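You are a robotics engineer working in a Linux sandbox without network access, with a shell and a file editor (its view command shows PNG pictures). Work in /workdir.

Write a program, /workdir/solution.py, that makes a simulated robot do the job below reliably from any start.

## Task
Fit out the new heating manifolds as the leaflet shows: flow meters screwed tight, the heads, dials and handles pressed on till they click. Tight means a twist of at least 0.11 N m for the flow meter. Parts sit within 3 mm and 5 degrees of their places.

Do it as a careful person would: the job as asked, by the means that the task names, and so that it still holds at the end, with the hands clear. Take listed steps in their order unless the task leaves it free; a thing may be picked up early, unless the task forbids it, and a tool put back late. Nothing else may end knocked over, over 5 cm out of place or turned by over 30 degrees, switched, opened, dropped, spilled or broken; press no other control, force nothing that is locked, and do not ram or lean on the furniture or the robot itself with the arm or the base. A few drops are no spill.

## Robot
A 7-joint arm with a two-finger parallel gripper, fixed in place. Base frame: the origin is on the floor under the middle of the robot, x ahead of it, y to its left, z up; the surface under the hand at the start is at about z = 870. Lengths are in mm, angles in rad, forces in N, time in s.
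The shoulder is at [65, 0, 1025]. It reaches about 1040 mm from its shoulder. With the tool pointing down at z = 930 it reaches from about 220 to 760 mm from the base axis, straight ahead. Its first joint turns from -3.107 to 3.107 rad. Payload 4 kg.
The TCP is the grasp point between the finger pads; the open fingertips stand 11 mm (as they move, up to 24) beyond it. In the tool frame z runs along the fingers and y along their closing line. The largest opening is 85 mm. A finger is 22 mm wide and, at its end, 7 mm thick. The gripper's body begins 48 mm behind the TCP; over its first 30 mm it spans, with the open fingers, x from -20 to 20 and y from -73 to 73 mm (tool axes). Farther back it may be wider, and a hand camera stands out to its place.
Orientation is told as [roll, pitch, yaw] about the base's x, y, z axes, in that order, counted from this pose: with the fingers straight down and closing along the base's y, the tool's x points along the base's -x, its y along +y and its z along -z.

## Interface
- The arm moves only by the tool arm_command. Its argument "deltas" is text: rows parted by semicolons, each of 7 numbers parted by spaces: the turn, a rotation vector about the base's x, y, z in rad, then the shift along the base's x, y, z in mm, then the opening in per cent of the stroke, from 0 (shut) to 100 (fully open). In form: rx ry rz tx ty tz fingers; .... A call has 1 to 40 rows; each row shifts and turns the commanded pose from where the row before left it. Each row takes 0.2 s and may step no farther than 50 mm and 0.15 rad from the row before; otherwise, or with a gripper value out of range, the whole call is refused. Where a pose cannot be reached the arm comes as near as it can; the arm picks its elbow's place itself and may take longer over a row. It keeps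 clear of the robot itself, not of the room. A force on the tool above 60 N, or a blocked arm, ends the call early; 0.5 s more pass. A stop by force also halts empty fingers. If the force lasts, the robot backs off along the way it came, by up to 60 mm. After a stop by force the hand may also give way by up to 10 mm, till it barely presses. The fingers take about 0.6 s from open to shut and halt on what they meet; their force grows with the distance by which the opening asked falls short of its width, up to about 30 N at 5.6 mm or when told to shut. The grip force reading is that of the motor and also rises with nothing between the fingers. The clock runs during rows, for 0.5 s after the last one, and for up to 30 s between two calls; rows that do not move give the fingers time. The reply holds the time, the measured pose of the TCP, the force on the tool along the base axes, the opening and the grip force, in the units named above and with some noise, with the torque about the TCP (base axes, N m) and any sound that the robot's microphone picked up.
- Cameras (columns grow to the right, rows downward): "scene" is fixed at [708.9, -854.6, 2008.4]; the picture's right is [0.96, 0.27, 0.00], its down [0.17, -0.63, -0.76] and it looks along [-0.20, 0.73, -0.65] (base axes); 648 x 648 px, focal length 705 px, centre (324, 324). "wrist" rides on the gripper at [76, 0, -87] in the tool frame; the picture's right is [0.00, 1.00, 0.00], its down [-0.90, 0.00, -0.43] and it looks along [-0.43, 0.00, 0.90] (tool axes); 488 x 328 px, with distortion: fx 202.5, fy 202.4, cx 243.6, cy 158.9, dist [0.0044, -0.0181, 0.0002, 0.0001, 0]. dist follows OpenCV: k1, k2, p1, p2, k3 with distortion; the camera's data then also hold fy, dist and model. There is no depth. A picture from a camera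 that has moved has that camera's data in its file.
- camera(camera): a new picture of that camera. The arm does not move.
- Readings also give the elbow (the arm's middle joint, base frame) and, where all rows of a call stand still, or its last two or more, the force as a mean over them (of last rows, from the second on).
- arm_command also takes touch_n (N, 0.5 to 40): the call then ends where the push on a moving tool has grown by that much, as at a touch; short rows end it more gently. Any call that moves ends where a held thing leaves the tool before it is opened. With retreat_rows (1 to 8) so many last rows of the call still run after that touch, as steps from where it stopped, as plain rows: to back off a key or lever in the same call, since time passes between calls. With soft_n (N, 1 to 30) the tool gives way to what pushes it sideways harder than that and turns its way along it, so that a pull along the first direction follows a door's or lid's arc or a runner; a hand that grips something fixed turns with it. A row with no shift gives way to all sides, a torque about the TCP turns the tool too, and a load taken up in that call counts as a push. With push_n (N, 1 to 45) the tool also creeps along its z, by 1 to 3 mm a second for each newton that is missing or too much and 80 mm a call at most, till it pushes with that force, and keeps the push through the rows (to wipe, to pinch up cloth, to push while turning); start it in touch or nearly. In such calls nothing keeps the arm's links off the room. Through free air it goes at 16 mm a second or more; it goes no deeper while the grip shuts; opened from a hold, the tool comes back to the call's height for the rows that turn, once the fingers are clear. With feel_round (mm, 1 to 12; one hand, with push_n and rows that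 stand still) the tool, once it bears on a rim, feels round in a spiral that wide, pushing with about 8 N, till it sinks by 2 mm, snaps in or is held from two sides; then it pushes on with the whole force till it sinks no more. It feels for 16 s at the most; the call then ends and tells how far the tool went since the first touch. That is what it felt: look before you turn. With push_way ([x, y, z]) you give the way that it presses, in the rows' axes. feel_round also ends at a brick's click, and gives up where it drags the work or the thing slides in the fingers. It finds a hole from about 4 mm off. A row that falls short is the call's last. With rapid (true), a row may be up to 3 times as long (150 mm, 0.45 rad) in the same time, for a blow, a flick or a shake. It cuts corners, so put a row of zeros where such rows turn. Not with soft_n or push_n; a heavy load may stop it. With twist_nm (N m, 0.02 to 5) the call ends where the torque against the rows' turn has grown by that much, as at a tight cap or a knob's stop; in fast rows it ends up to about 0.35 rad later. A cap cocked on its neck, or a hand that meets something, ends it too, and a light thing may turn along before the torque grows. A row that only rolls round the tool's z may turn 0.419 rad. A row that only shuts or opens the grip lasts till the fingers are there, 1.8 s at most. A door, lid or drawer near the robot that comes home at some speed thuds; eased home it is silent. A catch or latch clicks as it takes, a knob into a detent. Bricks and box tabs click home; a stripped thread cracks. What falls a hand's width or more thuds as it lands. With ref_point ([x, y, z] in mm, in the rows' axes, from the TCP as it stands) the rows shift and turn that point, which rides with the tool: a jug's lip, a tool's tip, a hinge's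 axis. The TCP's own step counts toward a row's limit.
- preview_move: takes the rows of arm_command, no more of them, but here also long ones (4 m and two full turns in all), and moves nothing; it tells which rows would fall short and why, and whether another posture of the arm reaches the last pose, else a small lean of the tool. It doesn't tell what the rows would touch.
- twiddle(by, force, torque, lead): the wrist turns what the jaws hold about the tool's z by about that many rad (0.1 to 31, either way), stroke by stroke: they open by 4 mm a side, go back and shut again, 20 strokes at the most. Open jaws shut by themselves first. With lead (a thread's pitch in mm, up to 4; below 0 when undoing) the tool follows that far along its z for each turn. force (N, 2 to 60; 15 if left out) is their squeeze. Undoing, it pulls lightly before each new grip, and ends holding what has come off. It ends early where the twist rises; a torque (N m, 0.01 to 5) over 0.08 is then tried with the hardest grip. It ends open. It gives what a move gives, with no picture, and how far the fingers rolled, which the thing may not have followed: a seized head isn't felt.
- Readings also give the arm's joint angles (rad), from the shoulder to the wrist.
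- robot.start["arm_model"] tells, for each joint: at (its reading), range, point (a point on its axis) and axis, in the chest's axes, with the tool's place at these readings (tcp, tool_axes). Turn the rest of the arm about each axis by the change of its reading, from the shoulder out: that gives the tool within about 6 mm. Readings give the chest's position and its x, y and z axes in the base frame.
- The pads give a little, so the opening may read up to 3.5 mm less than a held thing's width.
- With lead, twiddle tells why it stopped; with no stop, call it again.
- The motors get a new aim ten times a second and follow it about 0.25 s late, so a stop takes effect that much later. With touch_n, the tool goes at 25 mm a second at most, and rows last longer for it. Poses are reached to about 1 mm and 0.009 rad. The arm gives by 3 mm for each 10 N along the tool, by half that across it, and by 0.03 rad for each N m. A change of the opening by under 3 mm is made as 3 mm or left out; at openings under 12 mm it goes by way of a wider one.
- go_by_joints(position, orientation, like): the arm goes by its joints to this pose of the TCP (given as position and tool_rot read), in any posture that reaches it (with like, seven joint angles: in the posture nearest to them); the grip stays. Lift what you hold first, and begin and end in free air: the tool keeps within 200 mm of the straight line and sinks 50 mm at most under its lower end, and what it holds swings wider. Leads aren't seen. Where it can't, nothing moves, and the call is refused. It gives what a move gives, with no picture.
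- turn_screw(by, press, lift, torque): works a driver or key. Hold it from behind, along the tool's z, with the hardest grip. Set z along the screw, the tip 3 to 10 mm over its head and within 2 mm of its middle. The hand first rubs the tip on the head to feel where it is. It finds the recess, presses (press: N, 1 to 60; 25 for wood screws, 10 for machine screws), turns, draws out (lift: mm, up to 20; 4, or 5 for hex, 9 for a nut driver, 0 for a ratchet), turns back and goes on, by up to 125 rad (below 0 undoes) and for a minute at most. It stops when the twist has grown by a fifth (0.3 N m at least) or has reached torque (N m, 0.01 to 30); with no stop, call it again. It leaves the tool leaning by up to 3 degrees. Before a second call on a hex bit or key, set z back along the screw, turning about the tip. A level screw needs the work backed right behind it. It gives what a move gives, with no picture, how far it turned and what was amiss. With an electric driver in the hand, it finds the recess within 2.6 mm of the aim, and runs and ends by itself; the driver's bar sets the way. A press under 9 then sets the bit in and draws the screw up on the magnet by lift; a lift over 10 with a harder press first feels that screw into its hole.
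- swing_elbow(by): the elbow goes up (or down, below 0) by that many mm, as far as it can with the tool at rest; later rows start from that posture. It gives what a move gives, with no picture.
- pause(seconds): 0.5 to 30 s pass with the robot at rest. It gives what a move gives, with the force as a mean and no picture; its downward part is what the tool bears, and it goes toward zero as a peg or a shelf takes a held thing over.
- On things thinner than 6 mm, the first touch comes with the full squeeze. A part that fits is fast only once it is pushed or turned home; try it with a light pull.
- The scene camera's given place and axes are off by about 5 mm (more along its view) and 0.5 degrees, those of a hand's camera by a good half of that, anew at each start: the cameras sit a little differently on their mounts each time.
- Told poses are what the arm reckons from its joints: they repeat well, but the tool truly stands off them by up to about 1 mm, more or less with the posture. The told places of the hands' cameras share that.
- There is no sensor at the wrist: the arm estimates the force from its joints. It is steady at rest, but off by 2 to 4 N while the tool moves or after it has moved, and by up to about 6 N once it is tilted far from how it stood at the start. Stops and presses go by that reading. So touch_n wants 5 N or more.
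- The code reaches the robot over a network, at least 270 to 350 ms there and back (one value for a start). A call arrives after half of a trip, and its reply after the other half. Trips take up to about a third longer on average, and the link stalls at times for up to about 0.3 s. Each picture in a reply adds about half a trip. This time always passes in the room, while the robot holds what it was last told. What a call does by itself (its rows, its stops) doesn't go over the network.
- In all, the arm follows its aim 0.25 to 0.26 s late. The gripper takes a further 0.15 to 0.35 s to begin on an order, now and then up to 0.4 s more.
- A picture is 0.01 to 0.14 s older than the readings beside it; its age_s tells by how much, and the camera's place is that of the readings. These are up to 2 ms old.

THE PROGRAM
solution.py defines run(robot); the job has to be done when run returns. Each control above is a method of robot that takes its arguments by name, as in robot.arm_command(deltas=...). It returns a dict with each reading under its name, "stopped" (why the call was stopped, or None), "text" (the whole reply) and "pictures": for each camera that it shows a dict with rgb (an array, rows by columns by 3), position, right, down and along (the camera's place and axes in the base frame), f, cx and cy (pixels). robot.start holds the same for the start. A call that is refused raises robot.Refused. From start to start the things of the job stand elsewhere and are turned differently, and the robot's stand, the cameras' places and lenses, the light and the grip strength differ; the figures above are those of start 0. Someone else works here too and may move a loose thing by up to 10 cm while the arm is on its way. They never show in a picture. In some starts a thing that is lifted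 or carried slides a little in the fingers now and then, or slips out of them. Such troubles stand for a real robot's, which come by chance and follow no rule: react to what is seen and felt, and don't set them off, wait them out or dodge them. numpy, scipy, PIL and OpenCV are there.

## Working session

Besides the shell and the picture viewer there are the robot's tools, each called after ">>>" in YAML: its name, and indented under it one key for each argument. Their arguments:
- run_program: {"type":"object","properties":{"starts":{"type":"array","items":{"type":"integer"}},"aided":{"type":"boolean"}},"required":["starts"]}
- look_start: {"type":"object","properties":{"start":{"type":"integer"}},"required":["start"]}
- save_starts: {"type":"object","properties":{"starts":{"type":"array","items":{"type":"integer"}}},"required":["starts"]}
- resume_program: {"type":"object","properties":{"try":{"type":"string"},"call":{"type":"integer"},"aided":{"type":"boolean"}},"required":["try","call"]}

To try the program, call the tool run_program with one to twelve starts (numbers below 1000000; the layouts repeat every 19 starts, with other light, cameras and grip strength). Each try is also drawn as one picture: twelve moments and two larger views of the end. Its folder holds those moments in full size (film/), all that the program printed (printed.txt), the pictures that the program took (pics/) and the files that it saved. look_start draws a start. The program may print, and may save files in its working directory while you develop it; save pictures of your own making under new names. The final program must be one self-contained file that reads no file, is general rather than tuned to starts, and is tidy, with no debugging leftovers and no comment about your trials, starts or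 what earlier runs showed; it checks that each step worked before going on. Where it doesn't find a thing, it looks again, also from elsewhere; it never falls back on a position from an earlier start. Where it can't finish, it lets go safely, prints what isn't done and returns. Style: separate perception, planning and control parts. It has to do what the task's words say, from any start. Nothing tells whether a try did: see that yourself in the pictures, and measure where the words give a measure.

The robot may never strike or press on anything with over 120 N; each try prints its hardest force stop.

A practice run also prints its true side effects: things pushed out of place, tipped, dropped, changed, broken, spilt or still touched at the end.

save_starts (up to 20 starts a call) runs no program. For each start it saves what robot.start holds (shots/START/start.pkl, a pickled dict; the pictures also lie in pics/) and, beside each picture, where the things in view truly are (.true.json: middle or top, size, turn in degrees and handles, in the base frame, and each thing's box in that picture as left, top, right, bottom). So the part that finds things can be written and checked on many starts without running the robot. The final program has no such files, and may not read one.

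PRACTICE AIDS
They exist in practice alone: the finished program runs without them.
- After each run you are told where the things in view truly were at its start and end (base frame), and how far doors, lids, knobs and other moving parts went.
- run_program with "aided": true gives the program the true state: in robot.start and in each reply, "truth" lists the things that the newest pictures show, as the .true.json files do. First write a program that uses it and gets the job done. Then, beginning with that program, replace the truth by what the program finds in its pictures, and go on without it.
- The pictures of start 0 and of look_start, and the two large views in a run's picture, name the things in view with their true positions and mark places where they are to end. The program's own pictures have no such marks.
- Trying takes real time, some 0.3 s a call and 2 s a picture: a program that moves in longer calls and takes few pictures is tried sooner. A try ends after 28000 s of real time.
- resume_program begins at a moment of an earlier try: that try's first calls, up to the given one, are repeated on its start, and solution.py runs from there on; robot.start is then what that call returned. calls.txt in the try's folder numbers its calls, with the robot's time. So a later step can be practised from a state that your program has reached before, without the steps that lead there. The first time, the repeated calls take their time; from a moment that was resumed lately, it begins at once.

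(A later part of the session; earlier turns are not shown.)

```bash
cd /workdir && cat dev/src/c_view.py dev/src/d_site.py dev/src/j_arm.py
```

```text
# =============================================================================
# Perception: pictures
# =============================================================================

def ramp(value, low, high):
    return np.clip((value - low) / (high - low), 0, 1)


def peak(before, at, after):
    """Where, from the middle one, the parabola through three values has its top."""
    return np.clip(0.5 * (after - before) / np.maximum(2 * at - before - after, 1e-9), -0.5, 0.5)


class View:
    """A picture with its camera. `opening` is given for the hand's camera."""

    def __init__(self, picture, opening=None, correction=np.eye(4)):
        self.rgb = np.asarray(picture['rgb'])
        axes = np.array([picture['right'], picture['down'], picture['along']], float).T
        self.told = pose(picture['position'], Rotation.from_matrix(axes).as_matrix())
        self.focal = np.array([picture['f'], picture.get('fy', picture['f'])])
        self.centre = np.array([picture['cx'], picture['cy']])
        self.distortion = np.array(picture.get('dist', np.zeros(5)), float)
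        self.opening = opening
        self.correct(correction)

    def correct(self, correction):
        """Allow for the way in which the camera really sits on its mount."""
        self.pose = self.told @ correction
        self.eye = self.pose[:3, 3]
        self.tool = self.told @ inverse(CAMERA_MOUNT)
        self.__dict__.pop('all_rays', None)

    def bend(self, flat):
        k1, k2, p1, p2, k3 = self.distortion
        x, y = flat[..., 0], flat[..., 1]
        r = np.minimum(x * x + y * y, 2.5)
        gain = 1 + r * (k1 + r * (k2 + r * k3))
        return np.stack([x * gain + 2 * p1 * x * y + p2 * (r + 2 * x * x),
                         y * gain + p1 * (r + 2 * y * y) + 2 * p2 * x * y], -1)

    def project(self, points, camera=None):
        camera = self.pose if camera is None else camera
        local = (points - camera[:3, 3]) @ camera[:3, :3]
        flat = local[..., :2] / np.maximum(local[..., 2:], 1.0)
        return self.bend(np.clip(flat, -4, 4)) * self.focal + self.centre

    def rays(self, pixels):
        seen = (np.asarray(pixels, float) - self.centre) / self.focal
        flat = seen.copy()
        for _ in range(5):
            flat += seen - self.bend(flat)
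        return unit(np.concatenate([flat, np.ones_like(flat[..., :1])], -1) @ self.pose[:3, :3].T)

    def on_level(self, pixels, level):
        rays = self.rays(pixels)
        return self.eye + rays * ((level - self.eye[2]) / np.minimum(rays[..., 2:], -1e-3))

    def scale(self, points):
        """Pixels per mm at these points."""
        return self.focal[0] / np.maximum((points - self.eye) @ self.pose[:3, 2], 1.0)

    @staticmethod
    def read(image, pixels):
        """Interpolated values of an image; zero outside of it."""
        flat = pixels.reshape(-1, 2).astype(np.float32)
        padded = np.pad(flat, ((0, -len(flat) % 512 if len(flat) else 512), (0, 0)))
        values = cv2.remap(image, padded.reshape(-1, 512, 2), None, cv2.INTER_LINEAR)
        values = values.reshape((-1,) + image.shape[2:])[:len(flat)]
        return values.reshape(pixels.shape[:-1] + image.shape[2:])

    @cached_property
    def all_rays(self):
        rows, columns = self.rgb.shape[:2]
        coarse = np.dstack(np.meshgrid(np.arange(-3, columns + 4, 4), np.arange(-3, rows + 4, 4))) + 0.5
        rays = cv2.resize(self.rays(coarse), None, fx=4, fy=4, interpolation=cv2.INTER_LINEAR)
        return unit(rays[4:4 + rows, 4:4 + columns])

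    def render(self, solids):
        """For each pixel, the distance to and the number of the solid seen (-1 for none)."""
        size = self.rgb.shape[:2]
        depth, number = np.full(size, np.inf), np.full(size, -1)
        for i, solid in enumerate(solids):
            points = solid.outline()
            ahead = (points - self.eye) @ self.pose[:3, 2] > 5
            if ahead.any():
                pixels = self.project(points) if ahead.all() else np.array([(0, 0), size[::-1]])
                left, top = np.maximum(pixels.min(0) - 2, 0).astype(int)
                right, bottom = np.maximum(pixels.max(0) + 3, 0).astype(int)
                window = np.s_[top:bottom, left:right]
                entry = solid.entry(self.eye, self.all_rays[window])
                number[window][entry < depth[window]] = i
                depth[window] = np.minimum(depth[window], entry)
        return depth, number

    @cached_property
    def hand(self):
        """The solids of the hand that can get into the picture."""
        if self.opening is None:
            return []
        pads, linkage = finger_solids(self.opening)
        return moved(pads + linkage + HAND_BODY[:2], self.tool)

    @cached_property
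    def open_sight(self):
        """One where the hand leaves the view free."""
        sight = np.ones(self.rgb.shape[:2], np.float32)
        for solid in self.hand:
            hull = cv2.convexHull(np.round(self.project(solid.outline())).astype(np.int32))
            cv2.fillConvexPoly(sight, hull, 0)
        return cv2.erode(sight, np.ones((5, 5)), borderValue=0)

    @cached_property
    def smooth(self):
        return cv2.GaussianBlur(self.rgb.astype(np.float32), (0, 0), 0.6)

    @cached_property
    def tints(self):
        """Redness, yellowness and brightness as log ratios, counted from those of the wood."""
        red, green, blue = np.log(self.smooth + 4).transpose(2, 0, 1)
        tints = np.stack([red - green, green - blue, red])
        wood = (np.abs(tints[0] - 0.28) < 0.2) & (np.abs(tints[1] - 0.38) < 0.22) & (red > 4)
        usual = np.median(tints[:, wood], 1) if wood.mean() > 0.03 else np.array([0.2, 0.3, 4.9])
        return tints - usual.astype(np.float32)[:, None, None]

    @cached_property
    def colours(self):
        """For each material, how much each pixel looks like it (0 to 1)."""
        red, yellow, light = self.tints
        return {'red': ramp(red - 0.5 * yellow, 0.3, 0.65),
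                'blue': ramp(-red - yellow, 0.58, 0.88),
                'white': ramp(-yellow - 0.5 * red, 0.08, 0.2) * ramp(-red - yellow, 0.75, 0.55)
                * (ramp(light, -1.6, -1.1) + ramp(light, -0.9, -0.5)) / 2 * ramp(red, 0.2, 0.05),
                'brass': ramp(yellow, 0.18, 0.42) * ramp(red - 0.5 * yellow, 0.45, 0.2),
                'dark': ramp(light, -0.5, -1.0) * ramp(yellow, 0.0, -0.15),
                'light': np.maximum(light, -1.2),
                'gleam': np.log(np.clip(self.smooth[..., 0] - self.smooth[..., 2], 15, 110)),
                'hollow': ramp(cv2.medianBlur(np.uint8(light * 50 + 180), 31) / np.float32(50)
                               - 3.6 - light, 0.3, 0.9),
                'wood': ramp(np.abs(yellow), 0.2, 0.1) * ramp(np.abs(red), 0.18, 0.1)}

    @cached_property
    def paints(self):
        return np.dstack([self.colours[paint] for paint in PAINTS]).astype(np.float32)


# =============================================================================
# Perception: the manifolds, the block and the bench
# =============================================================================

def manifold_landmarks():
    """Layers of (colour, height, spots): each spot is (x, y, weight) in the manifold frame."""
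    brass = [(x, y, 1) for x, y, _ in FLOW_PORTS + RETURN_PORTS]
    brass += [(x, y - 25, -0.5) for x, y, _ in FLOW_PORTS + RETURN_PORTS]
    valves = [(x, y, 1) for x in (-BAR, BAR) for y in (35, 55, 75, 95, -278)]
    valves += [(x - 30, y, 0.7) for x, y, _ in FLOW_PORTS]
    valves += [(x, y, -0.7) for x in (-90, 0, 90) for y in (35, 65, 95)]
    valves += [(x, y, -0.7) for x in (-BAR, BAR) for y in (-30, 125, -305)]
    plate = [(x, y, 0.3) for x in (-75, 0, 75) for y in range(-290, 100, 25)]
    plate += [(x, y, -0.3) for x in (-110, 115) for y in range(-290, 100, 25)]
    plate += [(x, y, -0.3) for x in range(-75, 76, 25) for y in (-325, 125)]
    return [('brass', 70, brass), ('brass', 42, valves), ('dark', 12, plate)]


def search_layers(views, layers, middle, span, yaws, cell):
    """Slides a flat pattern over the bench. Returns (score, pose) for each yaw, best first."""
    margin = int(max(norm(np.array(spots)[:, :2]).max() for _, _, spots in layers) / cell) + 2
    half = int(span / cell)
    offsets = np.arange(-half - margin, half + margin + 1) * cell
    grid = np.stack(np.meshgrid(offsets + middle[0], offsets + middle[1]), -1)
    maps = []
    for colour, height, _ in layers:
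        points = np.dstack([grid, np.full(grid.shape[:2], BENCH_LEVEL + height)])
        total, count = 0, 0.3
        for view in views:
            pixels = view.project(points)
            sight = view.read(view.open_sight, pixels)
            total, count = total + sight * view.read(view.colours[colour], pixels), count + sight
        maps.append(cv2.GaussianBlur((total / count).astype(np.float32), (0, 0), 7 / cell))
    results = []
    for yaw in yaws:
        score, spin = 0, turn(Z, yaw)[:2, :2]
        for image, (_, _, spots) in zip(maps, layers):
            for x, y, weight in spots:
                column, row = np.round(spin @ (x, y) / cell).astype(int) + margin
                score = score + weight * image[row:row + 2 * half + 1, column:column + 2 * half + 1]
        row, column = np.unravel_index(score.argmax(), score.shape)
        place = grid[row + margin, column + margin]
        results.append((score[row, column], pose((*place, BENCH_LEVEL)) @ turn(Z, yaw)))
    return sorted(results, key=lambda result: -result[0])


def spot_manifold(views):
    """Rough poses of the manifolds anywhere within reach, the likeliest first."""
    found = search_layers(views, manifold_landmarks(), (100, 0), 900, circle(90), 6)
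    kept = []
    for score, T in found:
        if all(norm(T[:3, 3] - other[:3, 3]) > 60 or T[:3, 0] @ other[:3, 0] < 0.9
               for _, other in kept):
            kept.append((score, T))
    return kept[:4]


def block_landmarks():
    holes = [(x, y, 1) for x, y, _ in WIDE_HOLES + NARROW_HOLES]
    blanks = [(x, y, -0.3) for x in (-46, 0, 46) for y in (0, 30, 60, 95)]
    blanks += [(x, y, -0.3) for x in (-69, -23, 23, 69) for y in (30, 95)]
    face = [(x, y, 0.3) for x, y, _ in blanks]
    return [('hollow', 26, holes + blanks), ('wood', 26, face)]


# A ring is a centre, the picture layer that shows it, and bands of (from, to, weight) in radius.
PORT_BANDS = ((5.5, 8.3, -1.0), (9.3, 13.5, 1.6), (14.5, 17.0, -0.6))
POCKET_BANDS = ((1.0, 4.2, -1.0), (5.0, 8.7, 1.6), (9.5, 12.0, -0.6))
MANIFOLD_RINGS = ([(port, 'gleam', PORT_BANDS) for port in FLOW_PORTS + RETURN_PORTS]
                  + [(pocket, 'gleam', POCKET_BANDS) for pocket in POCKETS.values()])
BLOCK_RINGS = [(hole, 'light', ((bore / 2 - 2.5, bore / 2, -1.0), (bore / 2, bore / 2 + 2.5, 1.0)))
               for holes, bore in ((WIDE_HOLES, WIDE_BORE), (NARROW_HOLES, NARROW_BORE))
               for hole in holes]


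def find_ring(view, centre, layer, bands, reach):
    """Where a level ring shows within `reach` of a point: (point, strength), or None."""
    cell, outer = 0.4, bands[-1][1]
    slope = angle_between(view.eye - centre, Z)
    rim = view.project(centre + heading(circle(12)) * outer)
    if slope > 0.9 or view.scale(centre) < 0.55 or view.read(view.open_sight, rim).min() < 1:
        return None
    size, margin = int(outer / cell) + 1, int(reach / cell) + 1
    steps = np.arange(-size - margin, size + margin + 1) * cell
    grid = np.dstack([*np.meshgrid(steps, steps), np.zeros((len(steps),) * 2)])
    patch = view.read(view.colours[layer], view.project(centre + grid))
    radius = norm(grid[margin:-margin, margin:-margin])
    kernel = 0
    for low, high, weight in bands:
        band = ramp(radius, low - cell, low + cell) * ramp(radius, high + cell, high - cell)
        kernel = kernel + weight * band / band.sum()
    match = cv2.matchTemplate(patch, kernel.astype(np.float32), cv2.TM_CCORR)
    row, column = np.unravel_index(match.argmax(), match.shape)
    if not (0 < row < 2 * margin and 0 < column < 2 * margin):
        return None
    offset = [column + peak(*match[row, column - 1:column + 2]) - margin,
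              row + peak(*match[row - 1:row + 2, column]) - margin, 0]
    return centre + np.array(offset) * cell, match[row, column]


def calibrate(views, places, ring_sets):
    """Fits the places of things with rings on them, and the seat of the hand's camera.

    Returns the places, the camera's correction and how many rings each thing agrees with.
    """
    def unpack(x):
        moves = [nudged(T, np.r_[step[:3], 0, 0, step[3] / 200])
                 for T, step in zip(places, x[6:].reshape(-1, 4))]
        return moves, pose(x[:3], rotation_by(x[3:6] / 200))

    def misses(x):
        moves, correction = unpack(x)
        return np.concatenate([
            (view.project(apply(moves[k], centres), view.told @ correction) - pixels) * trust
            for view, k, centres, pixels, trust in sightings])

    def residuals(x):
        return np.r_[misses(x).ravel(), x[:6] / 20, x[8::4] / 3]

    x = np.zeros(6 + 4 * len(places))
    for reach, spread in ((11, 2.0), (5, 0.7), (2.5, 0.4)):
        moves, correction = unpack(x)
        sightings = []
        for view, (k, rings) in itertools.product(views, enumerate(ring_sets)):
            view.correct(correction)
            found = [(ring[0], find_ring(view, apply(moves[k], ring[0]), *ring[1:], reach))
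                     for ring in rings]
            found = [(centre, view.project(hit[0])) for centre, hit in found if hit and hit[1] > 0.3]
            if found:
                trust = 1.0 if rings[0][1] == 'light' else 0.6
                sightings.append((view, k, *map(np.array, zip(*found)), trust))
        if not sightings:
            return places, np.eye(4), [0] * len(places)
        x = least_squares(residuals, x, loss='cauchy', f_scale=spread).x
    moves, correction = unpack(x)
    for view in views:
        view.correct(correction)
    owners = np.concatenate([[k] * len(centres) for _, k, centres, _, _ in sightings])
    calibrate.debug = (sightings, misses(x))
    return moves, correction, np.bincount(owners[norm(misses(x)) < 0.7], minlength=len(places))


def find_bench(views, manifold):
    """The bench's frame, from its front edge near the manifolds."""
    edge = [(side * x, y, side) for x in (4, 10) for side in (-1, 1) for y in range(-300, 301, 40)]
    yaw = np.arctan2(manifold[1, 0], manifold[0, 0])
    middle = apply(manifold, (-140, -100, 0))
    return search_layers(views, [('wood', 0, edge)], middle, 60, yaw + np.linspace(-0.1, 0.1, 21), 2)[0][1]


class Site:
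    """Where everything on the bench is, as far as it is known."""

    def __init__(self, manifold):
        self.manifold = manifold
        self.bench = manifold @ pose((-130, 0, 0))
        self.block = None
        self.clutter = []
        self.parts = []
        self.bare = np.zeros((0, 3))

    def furniture(self):
        return moved([BENCH_TOP, DRAWERS] + KNOB_ROWS, self.bench)

    def fixtures(self):
        block = [] if self.block is None else [BLOCK.moved(self.block)]
        return moved(MANIFOLD, self.manifold) + block + self.clutter

    def part_solids(self, without=()):
        return [solid for part in self.parts if part not in without for solid in part.solids]

    def obstacles(self, without=()):
        return self.furniture() + self.fixtures() + self.part_solids(without)

    def scenery(self, without=()):
        """What a camera sees; the rows of knobs are mostly gaps, so they hide nothing."""
        return moved([BENCH_TOP, DRAWERS], self.bench) + self.fixtures() + self.part_solids(without)

    def skyline(self):
        """Few and plain solids that cover everything."""
        top = max([80.0] + [apply(part.pose, part.kind.hull)[:, 2].max() - BENCH_LEVEL
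                            for part in self.parts if part.fitted])
        return (moved([BENCH_TOP, box((375, 900), (-2000, 2000), (0, 900)),
                       box((-20, 900), (-2000, 2000), (0, 80))], self.bench)
                + [box((-66, 66), (-262, 96), (0, top)).moved(self.manifold)])

    def floor(self, points):
        """The height of the bench, the plate or the block under each point."""
        level = np.full(points.shape[:-1], BENCH_LEVEL)
        for slab in (PLATE.moved(self.manifold), BLOCK.moved(self.block)):
            local = np.abs(slab.local(points))
            over = (local[..., 0] < slab.half[0]) & (local[..., 1] < slab.half[1])
            level = np.where(over, slab.pose[2, 3] + slab.half[2], level)
        return level

    def rest(self, kind, spots, yaws, tilt):
        """Poses in which a part rests at this tilt with its middle over these spots."""
        leaning = turn(X, tilt) @ pose(-kind.pivot)
        height = self.floor(spots) - apply(leaning, kind.hull)[:, 2].min()
        return pose(spots * (1, 1, 0) + Z * height[..., None]) @ turn(Z, yaws) @ leaning

    def stands(self, kind):
        """Poses in which a part stands in a hole of the block."""
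        return np.array([self.block @ pose(hole - Z * kind.shoulder) for hole in kind.holes])


# =============================================================================
# Control: the arm
# =============================================================================

class Trouble(Exception):
    """A step did not work out; the job may go on in another way."""


FINGERS_DOWN = np.diag([-1.0, 1.0, -1.0])


class Arm:
    """The robot's controls, with its latest readings."""

    def __init__(self, robot):
        self.robot = robot
        self.reading = robot.start
        self.asked = STROKE
        self.correction = np.eye(4)

    @property
    def tool(self):
        axes = Rotation.from_euler('xyz', self.reading['tool_rot']).as_matrix() @ FINGERS_DOWN
        return pose(self.reading['position'], axes)

    @property
    def joints(self):
        return np.array(self.reading['joint angles'], float)

    @property
    def opening(self):
        return float(np.clip(self.reading['grip_width'], 0, STROKE))

    @property
    def force(self):
        return np.array(self.reading.get('mean force', self.reading['ft_force']), float)

    @property
    def stopped(self):
        return self.reading['stopped']

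    @property
    def heard(self):
        return str(self.reading.get('heard') or '')

    def send(self, control, **arguments):
        try:
            self.reading = getattr(self.robot, control)(**arguments)
        except self.robot.Refused as refusal:
            raise Trouble(f'{control} was refused: {refusal}') from refusal

    def rows(self, steps, **options):
        """Runs rows of (turn, shift) with the opening last asked."""
        text = ';'.join(' '.join(f'{value:.5f}' for value in (*step, self.asked / STROKE * 100))
                        for step in steps)
        self.send('arm_command', deltas=text, **options)

    def glide(self, goal, step=30.0, rest=0, **options):
        """Takes the tool straight to a pose."""
        change = np.r_[turn_between(self.tool, goal), (goal - self.tool)[:3, 3]]
        count = np.ceil(max(norm(change[:3]) / 0.1, norm(change[3:]) / step, 1))
        count = int(min(count, 40 - rest))
        self.rows([change / count] * count + [np.zeros(6)] * rest, **options)

    def shift(self, offset, step=30.0, rest=0, **options):
        self.glide(shifted(self.tool, offset), step, rest, **options)

    def hold(self, count, **options):
        self.rows([np.zeros(6)] * count, **options)

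    def set_opening(self, opening):
        self.asked = float(np.clip(opening, 0, STROKE))
        self.hold(2)

    def swing(self, tool, joints):
        """Takes the arm by its joints to a posture, in which the tool has this pose."""
        angles = Rotation.from_matrix(tool[:3, :3] @ FINGERS_DOWN).as_euler('xyz')
        self.send('go_by_joints', position=tool[:3, 3].tolist(), orientation=angles.tolist(),
                  like=joints.tolist())

    def look(self):
        picture = self.robot.camera(camera='wrist')['pictures']['wrist']
        return View(picture, self.opening, self.correction)

    def look_from_afar(self):
        return View(self.robot.camera(camera='scene')['pictures']['scene'])
```

```bash
cd /workdir && cat dev/src/e_parts.py; cat dev/s11.py dev/data.py dev/build.py
```

```text
# =============================================================================
# Perception: the parts
# =============================================================================

LOOKALIKES = {'red': ('red', 'any'), 'white': ('white', 'steel', 'any'),
              'blue': ('blue', 'any'), 'brass': ('brass', 'any')}


class Evidence:
    """What a picture says for or against each paint, apart from what known things explain."""

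    def __init__(self, view, known):
        self.view = view
        self.votes = 2 * np.moveaxis(view.paints, -1, 0) - 1
        self.depth = np.where(view.open_sight > 0, np.inf, 0)
        self.explain(known, 'any')

    def explain(self, solids, elsewhere=''):
        depth, number = self.view.render(solids)
        self.depth = np.minimum(self.depth, depth)
        colours = [solid.colour for solid in solids] + [elsewhere]
        for votes, paint in zip(self.votes, PAINTS):
            alike = np.uint8([colour in LOOKALIKES[paint] for colour in colours])[number]
            alike = cv2.dilate(alike, np.ones((3, 3), np.uint8)) > 0
            votes[alike] = np.minimum(votes[alike], 0)

    def cells(self, pixels):
        columns, rows = np.moveaxis(np.rint(pixels).astype(int), -1, 0)
        return np.clip(rows, 0, self.depth.shape[0] - 1), np.clip(columns, 0, self.depth.shape[1] - 1)

    def depth_at(self, pixels):
        return self.depth[self.cells(pixels)]

    def sample(self, points, paints):
        """The votes at these points, and whether the points are in sight."""
        rows, columns = self.cells(self.view.project(points))
        in_sight = self.depth[rows, columns] > norm(points - self.view.eye) - 2
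        return self.votes[paints, rows, columns], in_sight

    def worth(self, point):
        """How much this picture counts for what lies round a point."""
        pixel = self.view.project(point)
        inside = np.all(np.abs(pixel - self.view.centre) < self.view.centre + 10)
        return inside * min(self.view.scale(point), 1.2) ** 2 * unit(self.view.eye - point)[2]


def weigh(kind, poses, evidence):
    """For each pose: the area that the pictures bear out, the area in sight and the whole area.

    `evidence` holds pairs of a weight and a picture's evidence.
    """
    points, normals, paints = kind.patches
    places = apply(poses, points)
    sums = 0
    for weight, picture in evidence:
        toward = unit(apply(inverse(poses), picture.view.eye) - kind.pivot)
        areas = weight * np.maximum(toward @ normals.T, 0)
        votes, in_sight = picture.sample(places, paints)
        sums = sums + np.stack([areas * in_sight * votes, areas * in_sight, areas]).sum(-1)
    return sums


def best_pictures(evidence, point, count=4):
    """The pictures that show a place best, with weights that add up to one."""
    around = point + np.vstack([heading(circle(6)) * 14, Z * 8])
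    worths = np.array([picture.worth(point) * picture.sample(around, 0)[1].mean()
                       for picture in evidence])
    order = [i for i in np.argsort(-worths)[:count] if worths[i] > max(0.05, 0.15 * worths.max())]
    return [(worths[i] / worths[order].sum(), evidence[i]) for i in order]


def guess_poses(kinds, seed, pictures, site):
    """The likeliest kinds and rough poses of a part near a seed."""
    random = np.random.default_rng(0)

    def rank(kind, tilt, states):
        poses = site.rest(kind, seed + states * (1, 1, 0), states[:, 2], np.radians(tilt))
        gain, seen, _ = weigh(kind, poses, pictures)
        gain -= 0.05 * seen * (tilt != kind.tilts[0])
        order = np.argsort(-gain)
        return gain[order[0]], kind, poses[order[0]], tilt, states[order]

    guesses = []
    for kind in kinds:
        size = max(solid.half[0] for solid in kind.solids)
        for tilt in kind.tilts:
            plain = kind.round and tilt % 180 == 0
            rings = ((0.3, 6), (0.6, 12), (0.9, 12)) if plain else ((0.55, 6),)
            offsets = np.vstack([np.zeros(3)] + [heading(circle(n)) * r * size for r, n in rings])
            guesses.append(rank(kind, tilt, np.vstack([offsets + Z * yaw
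                                                       for yaw in circle(1 if plain else 12)])))
    for spread in (1.0, 0.8, 0.6, 0.4, 0.25):
        best = max(guess[0] for guess in guesses)
        guesses = [guess for guess in guesses if guess[0] >= best - spread * (0.6 * abs(best) + 100)]
        for i, (_, kind, _, tilt, states) in enumerate(guesses):
            elite = states[:int(6 * spread) + 1]
            noise = random.normal(size=(36, 3)) * spread * (4.5, 4.5, 0.2)
            guesses[i] = rank(kind, tilt, np.vstack([elite, elite[np.arange(36) % len(elite)] + noise]))
    guesses = [guess[:3] for guess in guesses]
    guesses += [(weigh(kind, T[None], pictures)[0, 0], kind, T) for kind in kinds
                for T in site.stands(kind) if norm((T[:3, 3] - seed)[:2]) < 30]
    guesses.sort(key=lambda guess: -guess[0])
    return [(kind, T) for gain, kind, T in guesses[:3] if gain > max(0.55 * guesses[0][0], 10)]


def seeds(evidence, site):
    """Places on the bench with paint that nothing known explains, as (paints, point)."""
    cell = 4.0
    steps = np.meshgrid(np.arange(-10, 400, cell), np.arange(-800, 620, cell))
    grid = apply(site.bench, np.dstack([*steps, 0 * steps[0]]))
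    grid[..., 2] = site.floor(grid) + 20
    total, count = 0, 0.05
    for picture in evidence:
        votes, in_sight = picture.sample(grid, np.arange(len(PAINTS))[:, None, None])
        weight = in_sight * picture.view.scale(grid) ** 2 * unit(picture.view.eye - grid)[..., 2] ** 4
        total, count = total + weight * np.maximum(votes, 0), count + weight
    shares = ndimage.gaussian_filter(total / count, (0, 6 / cell, 6 / cell))
    nearby = ndimage.maximum_filter(shares, (1, 9, 9)) > 0.12
    shares[PAINTS.index('brass')] *= 0.45
    share = shares.max(0)
    peaks = np.argwhere((share == ndimage.maximum_filter(share, 5)) & (share > 0.1))
    for row, column in sorted(peaks, key=lambda cell: -share[tuple(cell)]):
        yield set(itertools.compress(PAINTS, nearby[:, row, column])), grid[row, column]


def trace_edges(kind, T, picture, reach):
    """Searches a picture for the edges of a part within `reach` pixels of where they should be.

    Returns points in the part's frame, the normals in the picture, where along
    them the edges are, and how clear each is (0 to 1).
    """
    view, solids = picture.view, moved(kind.solids, T)
    spacing = max(1.5, 2.0 / view.scale(T[:3, 3]))
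    points, tangents = map(np.vstack, zip(*[solid.edges(view.eye, spacing) for solid in solids]))
    pixels = view.project(points)
    normals = unit(view.project(points + 0.1 * tangents) - pixels)[:, ::-1] * (1, -1)
    distances = norm(points - view.eye)
    keep = cast(solids, view.eye, unit(points - view.eye))[0] > distances - 0.3
    for side in (-2, 2):
        keep &= picture.depth_at(pixels + side * normals) > distances - 4
    paints = np.array([PAINTS.index(s.colour) if s.colour in PAINTS else -1 for s in solids] + [-1])
    before, after = (paints[cast(solids, view.eye, view.rays(pixels + side * normals))[1]]
                     for side in (-0.5, 0.5))
    keep &= before != after
    points, pixels, normals, before, after = (a[keep] for a in (points, pixels, normals, before, after))

    steps = np.arange(-reach - 2, reach + 2.1, 0.5)
    lines = pixels[:, None] + steps[:, None] * normals[:, None]
    rgb, shares = view.read(view.smooth, lines), view.read(view.paints, lines)
    shares = np.concatenate([shares, np.zeros_like(shares[..., :1])], -1)
    each = np.arange(len(points))
    fall = shares[each, :, before] - shares[each, :, after]
    fall = (fall[:, :-6] + fall[:, 1:-5] - fall[:, 5:-1] - fall[:, 6:]) / 2
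    change = norm(rgb[:, 4:-2] - rgb[:, 2:-4]) / (norm(rgb[:, 3:-3]) + 30)
    steps = steps[3:-3]
    response = change * np.clip(fall + 0.1, 0, 0.7) * np.exp(-0.7 * (steps / reach) ** 2)
    best = response[:, 1:-1].argmax(1) + 1
    found = steps[best] + 0.5 * peak(*(change[each, best + i] for i in (-1, 0, 1)))
    return (apply(inverse(T), points), normals, np.sum(pixels * normals, 1) + found,
            ramp(response[each, best], 0.005, 0.04))


def fit_outline(kind, T, pictures, leeway, axes=np.eye(3), reaches=(4, 3, 2, 1.5)):
    """Fits a part's pose to its edges. Returns the pose and the share of edges that agree.

    `leeway` is how far the pose may be off, along and about the given axes.
    """
    stiffness = np.kron(np.eye(2), axes).T / np.array(leeway)[:, None]
    probes = np.vstack([np.zeros(6), np.diag([0.1] * 3 + [0.003] * 3)])
    step, agreed = np.zeros(6), 0.0
    for reach in reaches:
        poses = nudged(T, step + probes, kind.pivot)
        misses, clearness = [], []
        for picture in pictures:
            points, normals, places, clear = trace_edges(kind, poses[0], picture, reach)
            misses.append(places - np.sum(picture.view.project(apply(poses, points)) * normals, -1))
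            clearness.append(clear)
        misses, clearness = np.hstack(misses), np.hstack(clearness)
        if len(clearness) < 12:
            return T, 0.0
        slopes = ((misses[0] - misses[1:]) / np.diag(probes[1:])[:, None]).T
        change = np.zeros(6)
        for _ in range(5):
            left = misses[0] - slopes @ change
            weights = 0.5 * clearness / (1 + (left / (0.35 * reach)) ** 2)
            change = np.linalg.solve(slopes.T * weights @ slopes + stiffness.T @ stiffness,
                                     slopes.T * weights @ misses[0] - stiffness.T @ stiffness @ step)
        step += change
        agreed = np.mean(clearness * (np.abs(left) < 1))
    return nudged(T, step, kind.pivot), agreed


def fit_resting(kind, T, evidence, site):
    """Refines the pose of a part that rests on something. Also tells how many edges agree."""
    pictures = [picture for _, picture in best_pictures(evidence, apply(T, kind.pivot))]
    if not pictures:
        return T, 0.0
    rise, lean = (2.5, 0.07) if len(pictures) > 1 else (1.0, 0.03)
    T, agreed = fit_outline(kind, T, pictures, (8, 8, rise, lean, lean, 0.3))
    tilt = min(np.radians(kind.tilts), key=lambda tilt: abs(tilt - angle_between(T[:3, 2], Z)))
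    yaw = np.arctan2(T[1, 0], T[0, 0])
    for plain in [*site.stands(kind), site.rest(kind, apply(T, kind.pivot), yaw, tilt)]:
        if norm(apply(plain, kind.pivot) - apply(T, kind.pivot)) < 5 \
                and angle_between(plain[:3, 2], T[:3, 2]) < 0.16:
            plain, plainly = fit_outline(kind, plain, pictures, (8, 8, 0.15, 0.002, 0.002, 0.3),
                                         reaches=(2.5, 1.5))
            if plainly > 0.9 * agreed:
                return plain, max(plainly, agreed)
    return T, agreed


def appraise(part, evidence):
    """The area that the pictures bear out, its share of what is in sight, and the share in sight."""
    pictures = best_pictures(evidence, part.middle)
    if not pictures:
        return 0.0, 0.0, 0.0
    gain, seen, whole = weigh(part.kind, part.pose[None], pictures)[:, 0]
    return gain, gain / (seen + 0.05 * whole), seen / whole


def spot_parts(evidence, site):
    """Parts that show in the pictures and are not known yet."""
    found = []
    for paints, seed in seeds(evidence, site):
        pictures = best_pictures(evidence, seed)
        taken = [solid for part in found for solid in part.solids]
        if not pictures or not paints or clearance(taken, seed) < 6:
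            continue
        options = []
        kinds = [kind for kind in STOCK if paints & set(kind.signs)]
        for kind, T in guess_poses(kinds, seed, pictures, site):
            part = Part(kind, *fit_resting(kind, T, evidence, site))
            gain, share, in_sight = appraise(part, evidence)
            part.dbg = (share, part.merit, in_sight, len(pictures))
            others = site.fixtures() + site.part_solids() + taken
            buried = np.mean(clearance(others, apply(part.pose, kind.skin[kind.skin[:, 2] > 14])) < -3)
            if share > 0.05 and part.merit > 0.36 and in_sight > 0.3 and buried < 0.15:
                options.append((gain * part.merit ** 2, part))
        if options:
            found.append(max(options, key=lambda option: option[0])[1])
            for picture in evidence:
                picture.explain(found[-1].solids)
    return found
from s7 import *
K={k.name:k for k in STOCK}
def seat_for(kind,site):
    M=site.manifold
    if kind is INSERT: return M@pose(RETURN_PORTS[1]-Z*14)
    if kind is HEAD: return M@pose(RETURN_PORTS[1]-Z*6)
    if kind is METER: return M@pose(FLOW_PORTS[1]-Z*14)
    c=kind.name.split()[0]
    if 'dial' in kind.name: return M@pose(POCKETS[c]-Z*16)
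    return M@pose(SPINDLES[c]-Z*10)@turn(Z,np.pi/2)
F=pickle.load(open('/workdir/dev/found_all.pkl','rb'))
def setup(s):
    site,vs,st=load(s); site.parts=[Part(K[n],T) for n,T in F[s]]
    g=np.array([(x,y,0) for x in range(80,320,30) for y in range(-640,360,30)],float); site.bare=apply(site.bench,g)
    kin=Kinematics(st); return site,kin,Planner(kin,site,Router(kin,site))
if __name__=='__main__':
  for s in eval(sys.argv[1]):
    site,kin,pl=setup(s); out=[]
    for p in sorted(site.parts,key=lambda p:list(STOCK).index(p.kind)):
        t=time.time(); k=pl.pick(p,seat_for(p.kind,site)); t=time.time()-t
        tag=f"{short(p.kind.name)}{np.degrees(p.tilt):.0f}"
        if k is None: out.append(f"{tag}{apply(inverse(site.manifold),p.middle).round()} NONE {t:.1f}s"); continue
        if len(sys.argv)>2 or k.cost>10.5 or t>4: out.append(f"{tag}{apply(inverse(site.manifold),p.middle)[:2].round()} c{k.cost:.1f} w{k.grip.width:.0f}/{k.opening} sl{np.degrees(k.grip.slant):.0f} {k.landing.manner}{np.degrees(angle_between(k.landing.pose[:3,2],Z)):.0f} {t:.1f}s")
    print(s,'; '.join(out),flush=True)
import pickle,glob,json,sys,numpy as np
sys.path.insert(0,'/workdir/dev')
from sol import *
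from mont import mont
def log(s):
    d={0:'009'}.get(s,'010' if s<10 else '011')
    return pickle.load(open(f'/workdir/runs/{d}_start{s}/log.pkl','rb'))
def views_of(L):
    out=[];op=85
    for name,kw,r in L:
        if isinstance(r,str): continue
        if 'grip_width' in r: op=min(85,max(0,r['grip_width']))
        if name=='camera' and kw['camera']=='wrist': out.append(View(r['pictures']['wrist'],op))
    return out
def survey(s):
    L=log(s); return View(L[0][2]['pictures']['scene']),views_of(L),L[0][2]
def truth(s):
    out={}
    for f in glob.glob(f'/workdir/shots/{s}/pics/*.true.json'):
        j=json.load(open(f))
        for t in (j if isinstance(j,list) else j['things']): out[str(t.get('name'))+str(t.get('centre'))]=t
    return list(out.values())
def overlay(v,solids,at,h=40,s=5,extra=()):
    c=v.project(at); A=np.array([[s,0,s*(h-c[0])],[0,s,s*(h-c[1])]])
    im=cv2.warpAffine(np.ascontiguousarray(v.rgb[...,::-1]),A,(2*h*s,2*h*s),flags=cv2.INTER_CUBIC)
    im=np.uint8(np.clip(im*(150/max(np.percentile(im,90),60))*1.2,0,255))
    for ss,col in ((solids,(0,255,0)),(extra,(255,0,255))):
        if not ss: continue
        P=np.vstack([x.edges(v.eye,1.5)[0] for x in ss]); P=P[cast(ss,v.eye,unit(P-v.eye))[0]>norm(P-v.eye)-.3]
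        for u in (v.project(P)-c+h)*s: cv2.circle(im,(int(round(u[0])),int(round(u[1]))),0,col,2)
    return im
import glob,sys
def source(upto='z'):
    return ''.join(open(f).read() for f in sorted(glob.glob('/workdir/dev/src/*.py')) if f.split('/')[-1][0]<=upto)
if __name__=='__main__':
    s=source()
    open('/workdir/dev/sol.py','w').write(s)
    for extra in sys.argv[1:]: s+='\n\n'+open(extra).read()
    open('/workdir/solution.py','w').write(s)
```

View /workdir/start0/pics/000_scene.png

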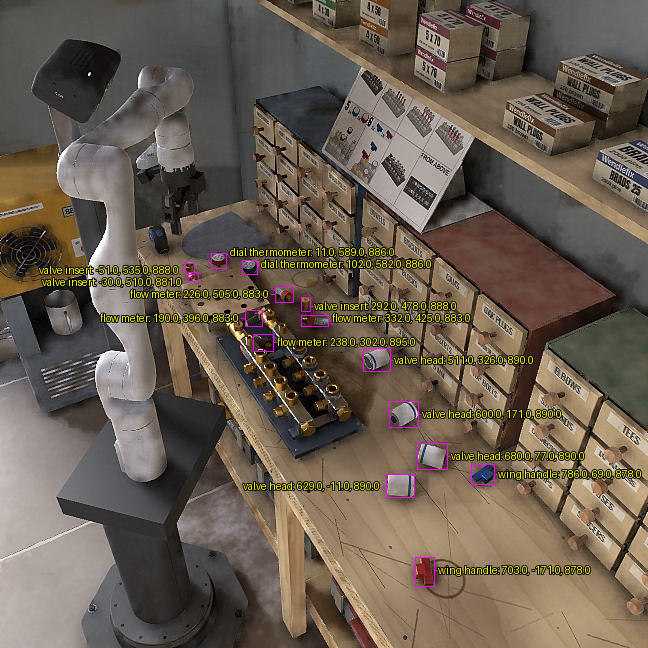

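```bash
cd /workdir && export OMP_NUM_THREADS=1 && python3 dev/build.py && cat dev/s7.py dev/s12.py && python3 dev/s11.py "[1]" v
```

```text
from data import *
import time
S=pickle.load(open('/workdir/dev/sites.pkl','rb'))
def load(s):
    sc,vs,st=survey(s); M,B,c=S[s]
    for v in vs: v.correct(c)
    site=Site(M); site.block=B; site.bench=M@pose((-129,0,0))
    return site,vs,st
def short(k): return {'valve insert':'insert','valve head':'head','flow meter':'meter'}.get(k,k.split()[-1]).replace('thermometer','dial')
def centre(p):
    z=p.kind.hull[:,2]; return apply(p.pose,Z*(z.min()+z.max())/2)
def compare(s,parts):
    T=[t for t in truth(s) if 'size' in t and short(t['name']) in ('insert','head','meter','dial','handle')]
    used=set(); msg=[]; E=[]
    for t in T:
        c=[(norm(centre(p)-t['centre']),i) for i,p in enumerate(parts) if short(p.kind.name)==short(t['name'])]
        d,i=min(c) if c else (999,0)
        if d>25: msg.append(f"MISS {short(t['name'])}{apply(inverse(S[s][0]),t['centre']).round()}"); continue
        used.add(i); p=parts[i]; dt=np.degrees(p.tilt)-t['tilt']; E.append((d,p.merit))
        if d>4.5 or p.merit<.45 or abs(dt)>10: msg.append(f"{short(t['name'])}{apply(inverse(S[s][0]),t['centre']).round()} d{d:.0f} tilt{np.degrees(p.tilt):.0f}/{t['tilt']} {np.round(p.dbg,2)}")
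    for i,p in enumerate(parts):
        if i not in used: msg.append(f"GHOST {p.kind.name}{apply(inverse(S[s][0]),p.middle).round()} {np.round(p.dbg,2)}")
    E=np.array(E)
    return f'med {np.median(E[:,0]):.1f} minmerit {E[:,1].min():.2f} '+'; '.join(msg)
if __name__=='__main__':
  out={}
  for s in eval(sys.argv[1]):
    site,vs,st=load(s); t=time.time()
    ev=[Evidence(v,site.scenery()) for v in vs]; t1=time.time()
    site.parts=spot_parts(ev,site); out[s]=[(p.kind.name,p.pose) for p in site.parts]
    print(s,'%.1f+%.1fs'%(t1-t,time.time()-t1),compare(s,site.parts))
  pickle.dump(out,open('/workdir/dev/found.pkl','wb'))
from s7 import *
out={}
for s in eval(sys.argv[1]):
    site,vs,st=load(s); ev=[Evidence(v,site.scenery()) for v in vs]
    out[s]=[(p.kind.name,p.pose) for p in spot_parts(ev,site)]
pickle.dump(out,open(sys.argv[2],'wb'))
1 insert0[119. -37.] c0.9 w22/38 sl0 fit0 0.7s; insert0[-26. 392.] c0.9 w22/38 sl0 fit0 0.3s; insert0[-103.  216.] c2.5 w22/38 sl0 fit0 1.5s; head90[ -71. -336.] c7.0 w40/56 sl75 flat0 1.2s; head90[  63. -406.] c6.2 w40/56 sl45 flat0 1.7s; head90[ -24. -479.] c5.9 w40/56 sl45 flat0 0.8s; meter99[127. 209.] c8.0 w27/36 sl60 hole0 1.5s; meter99[ 75. 122.] c11.3 w18/34 sl105 flat99 0.7s; meter99[117. 265.] c8.9 w27/36 sl60 hole0 0.9s; meter99[164. 127.] c7.3 w27/43 sl60 hole0 0.6s; dial0[-1. 87.] c0.2 w40/56 sl0 fit0 0.6s; dial7[ 40. 334.] c0.6 w40/56 sl0 fit0 0.5s; handle90[  71. -644.    8.] NONE 0.4s; handle180[ 175. -450.   12.] NONE 0.5s
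```

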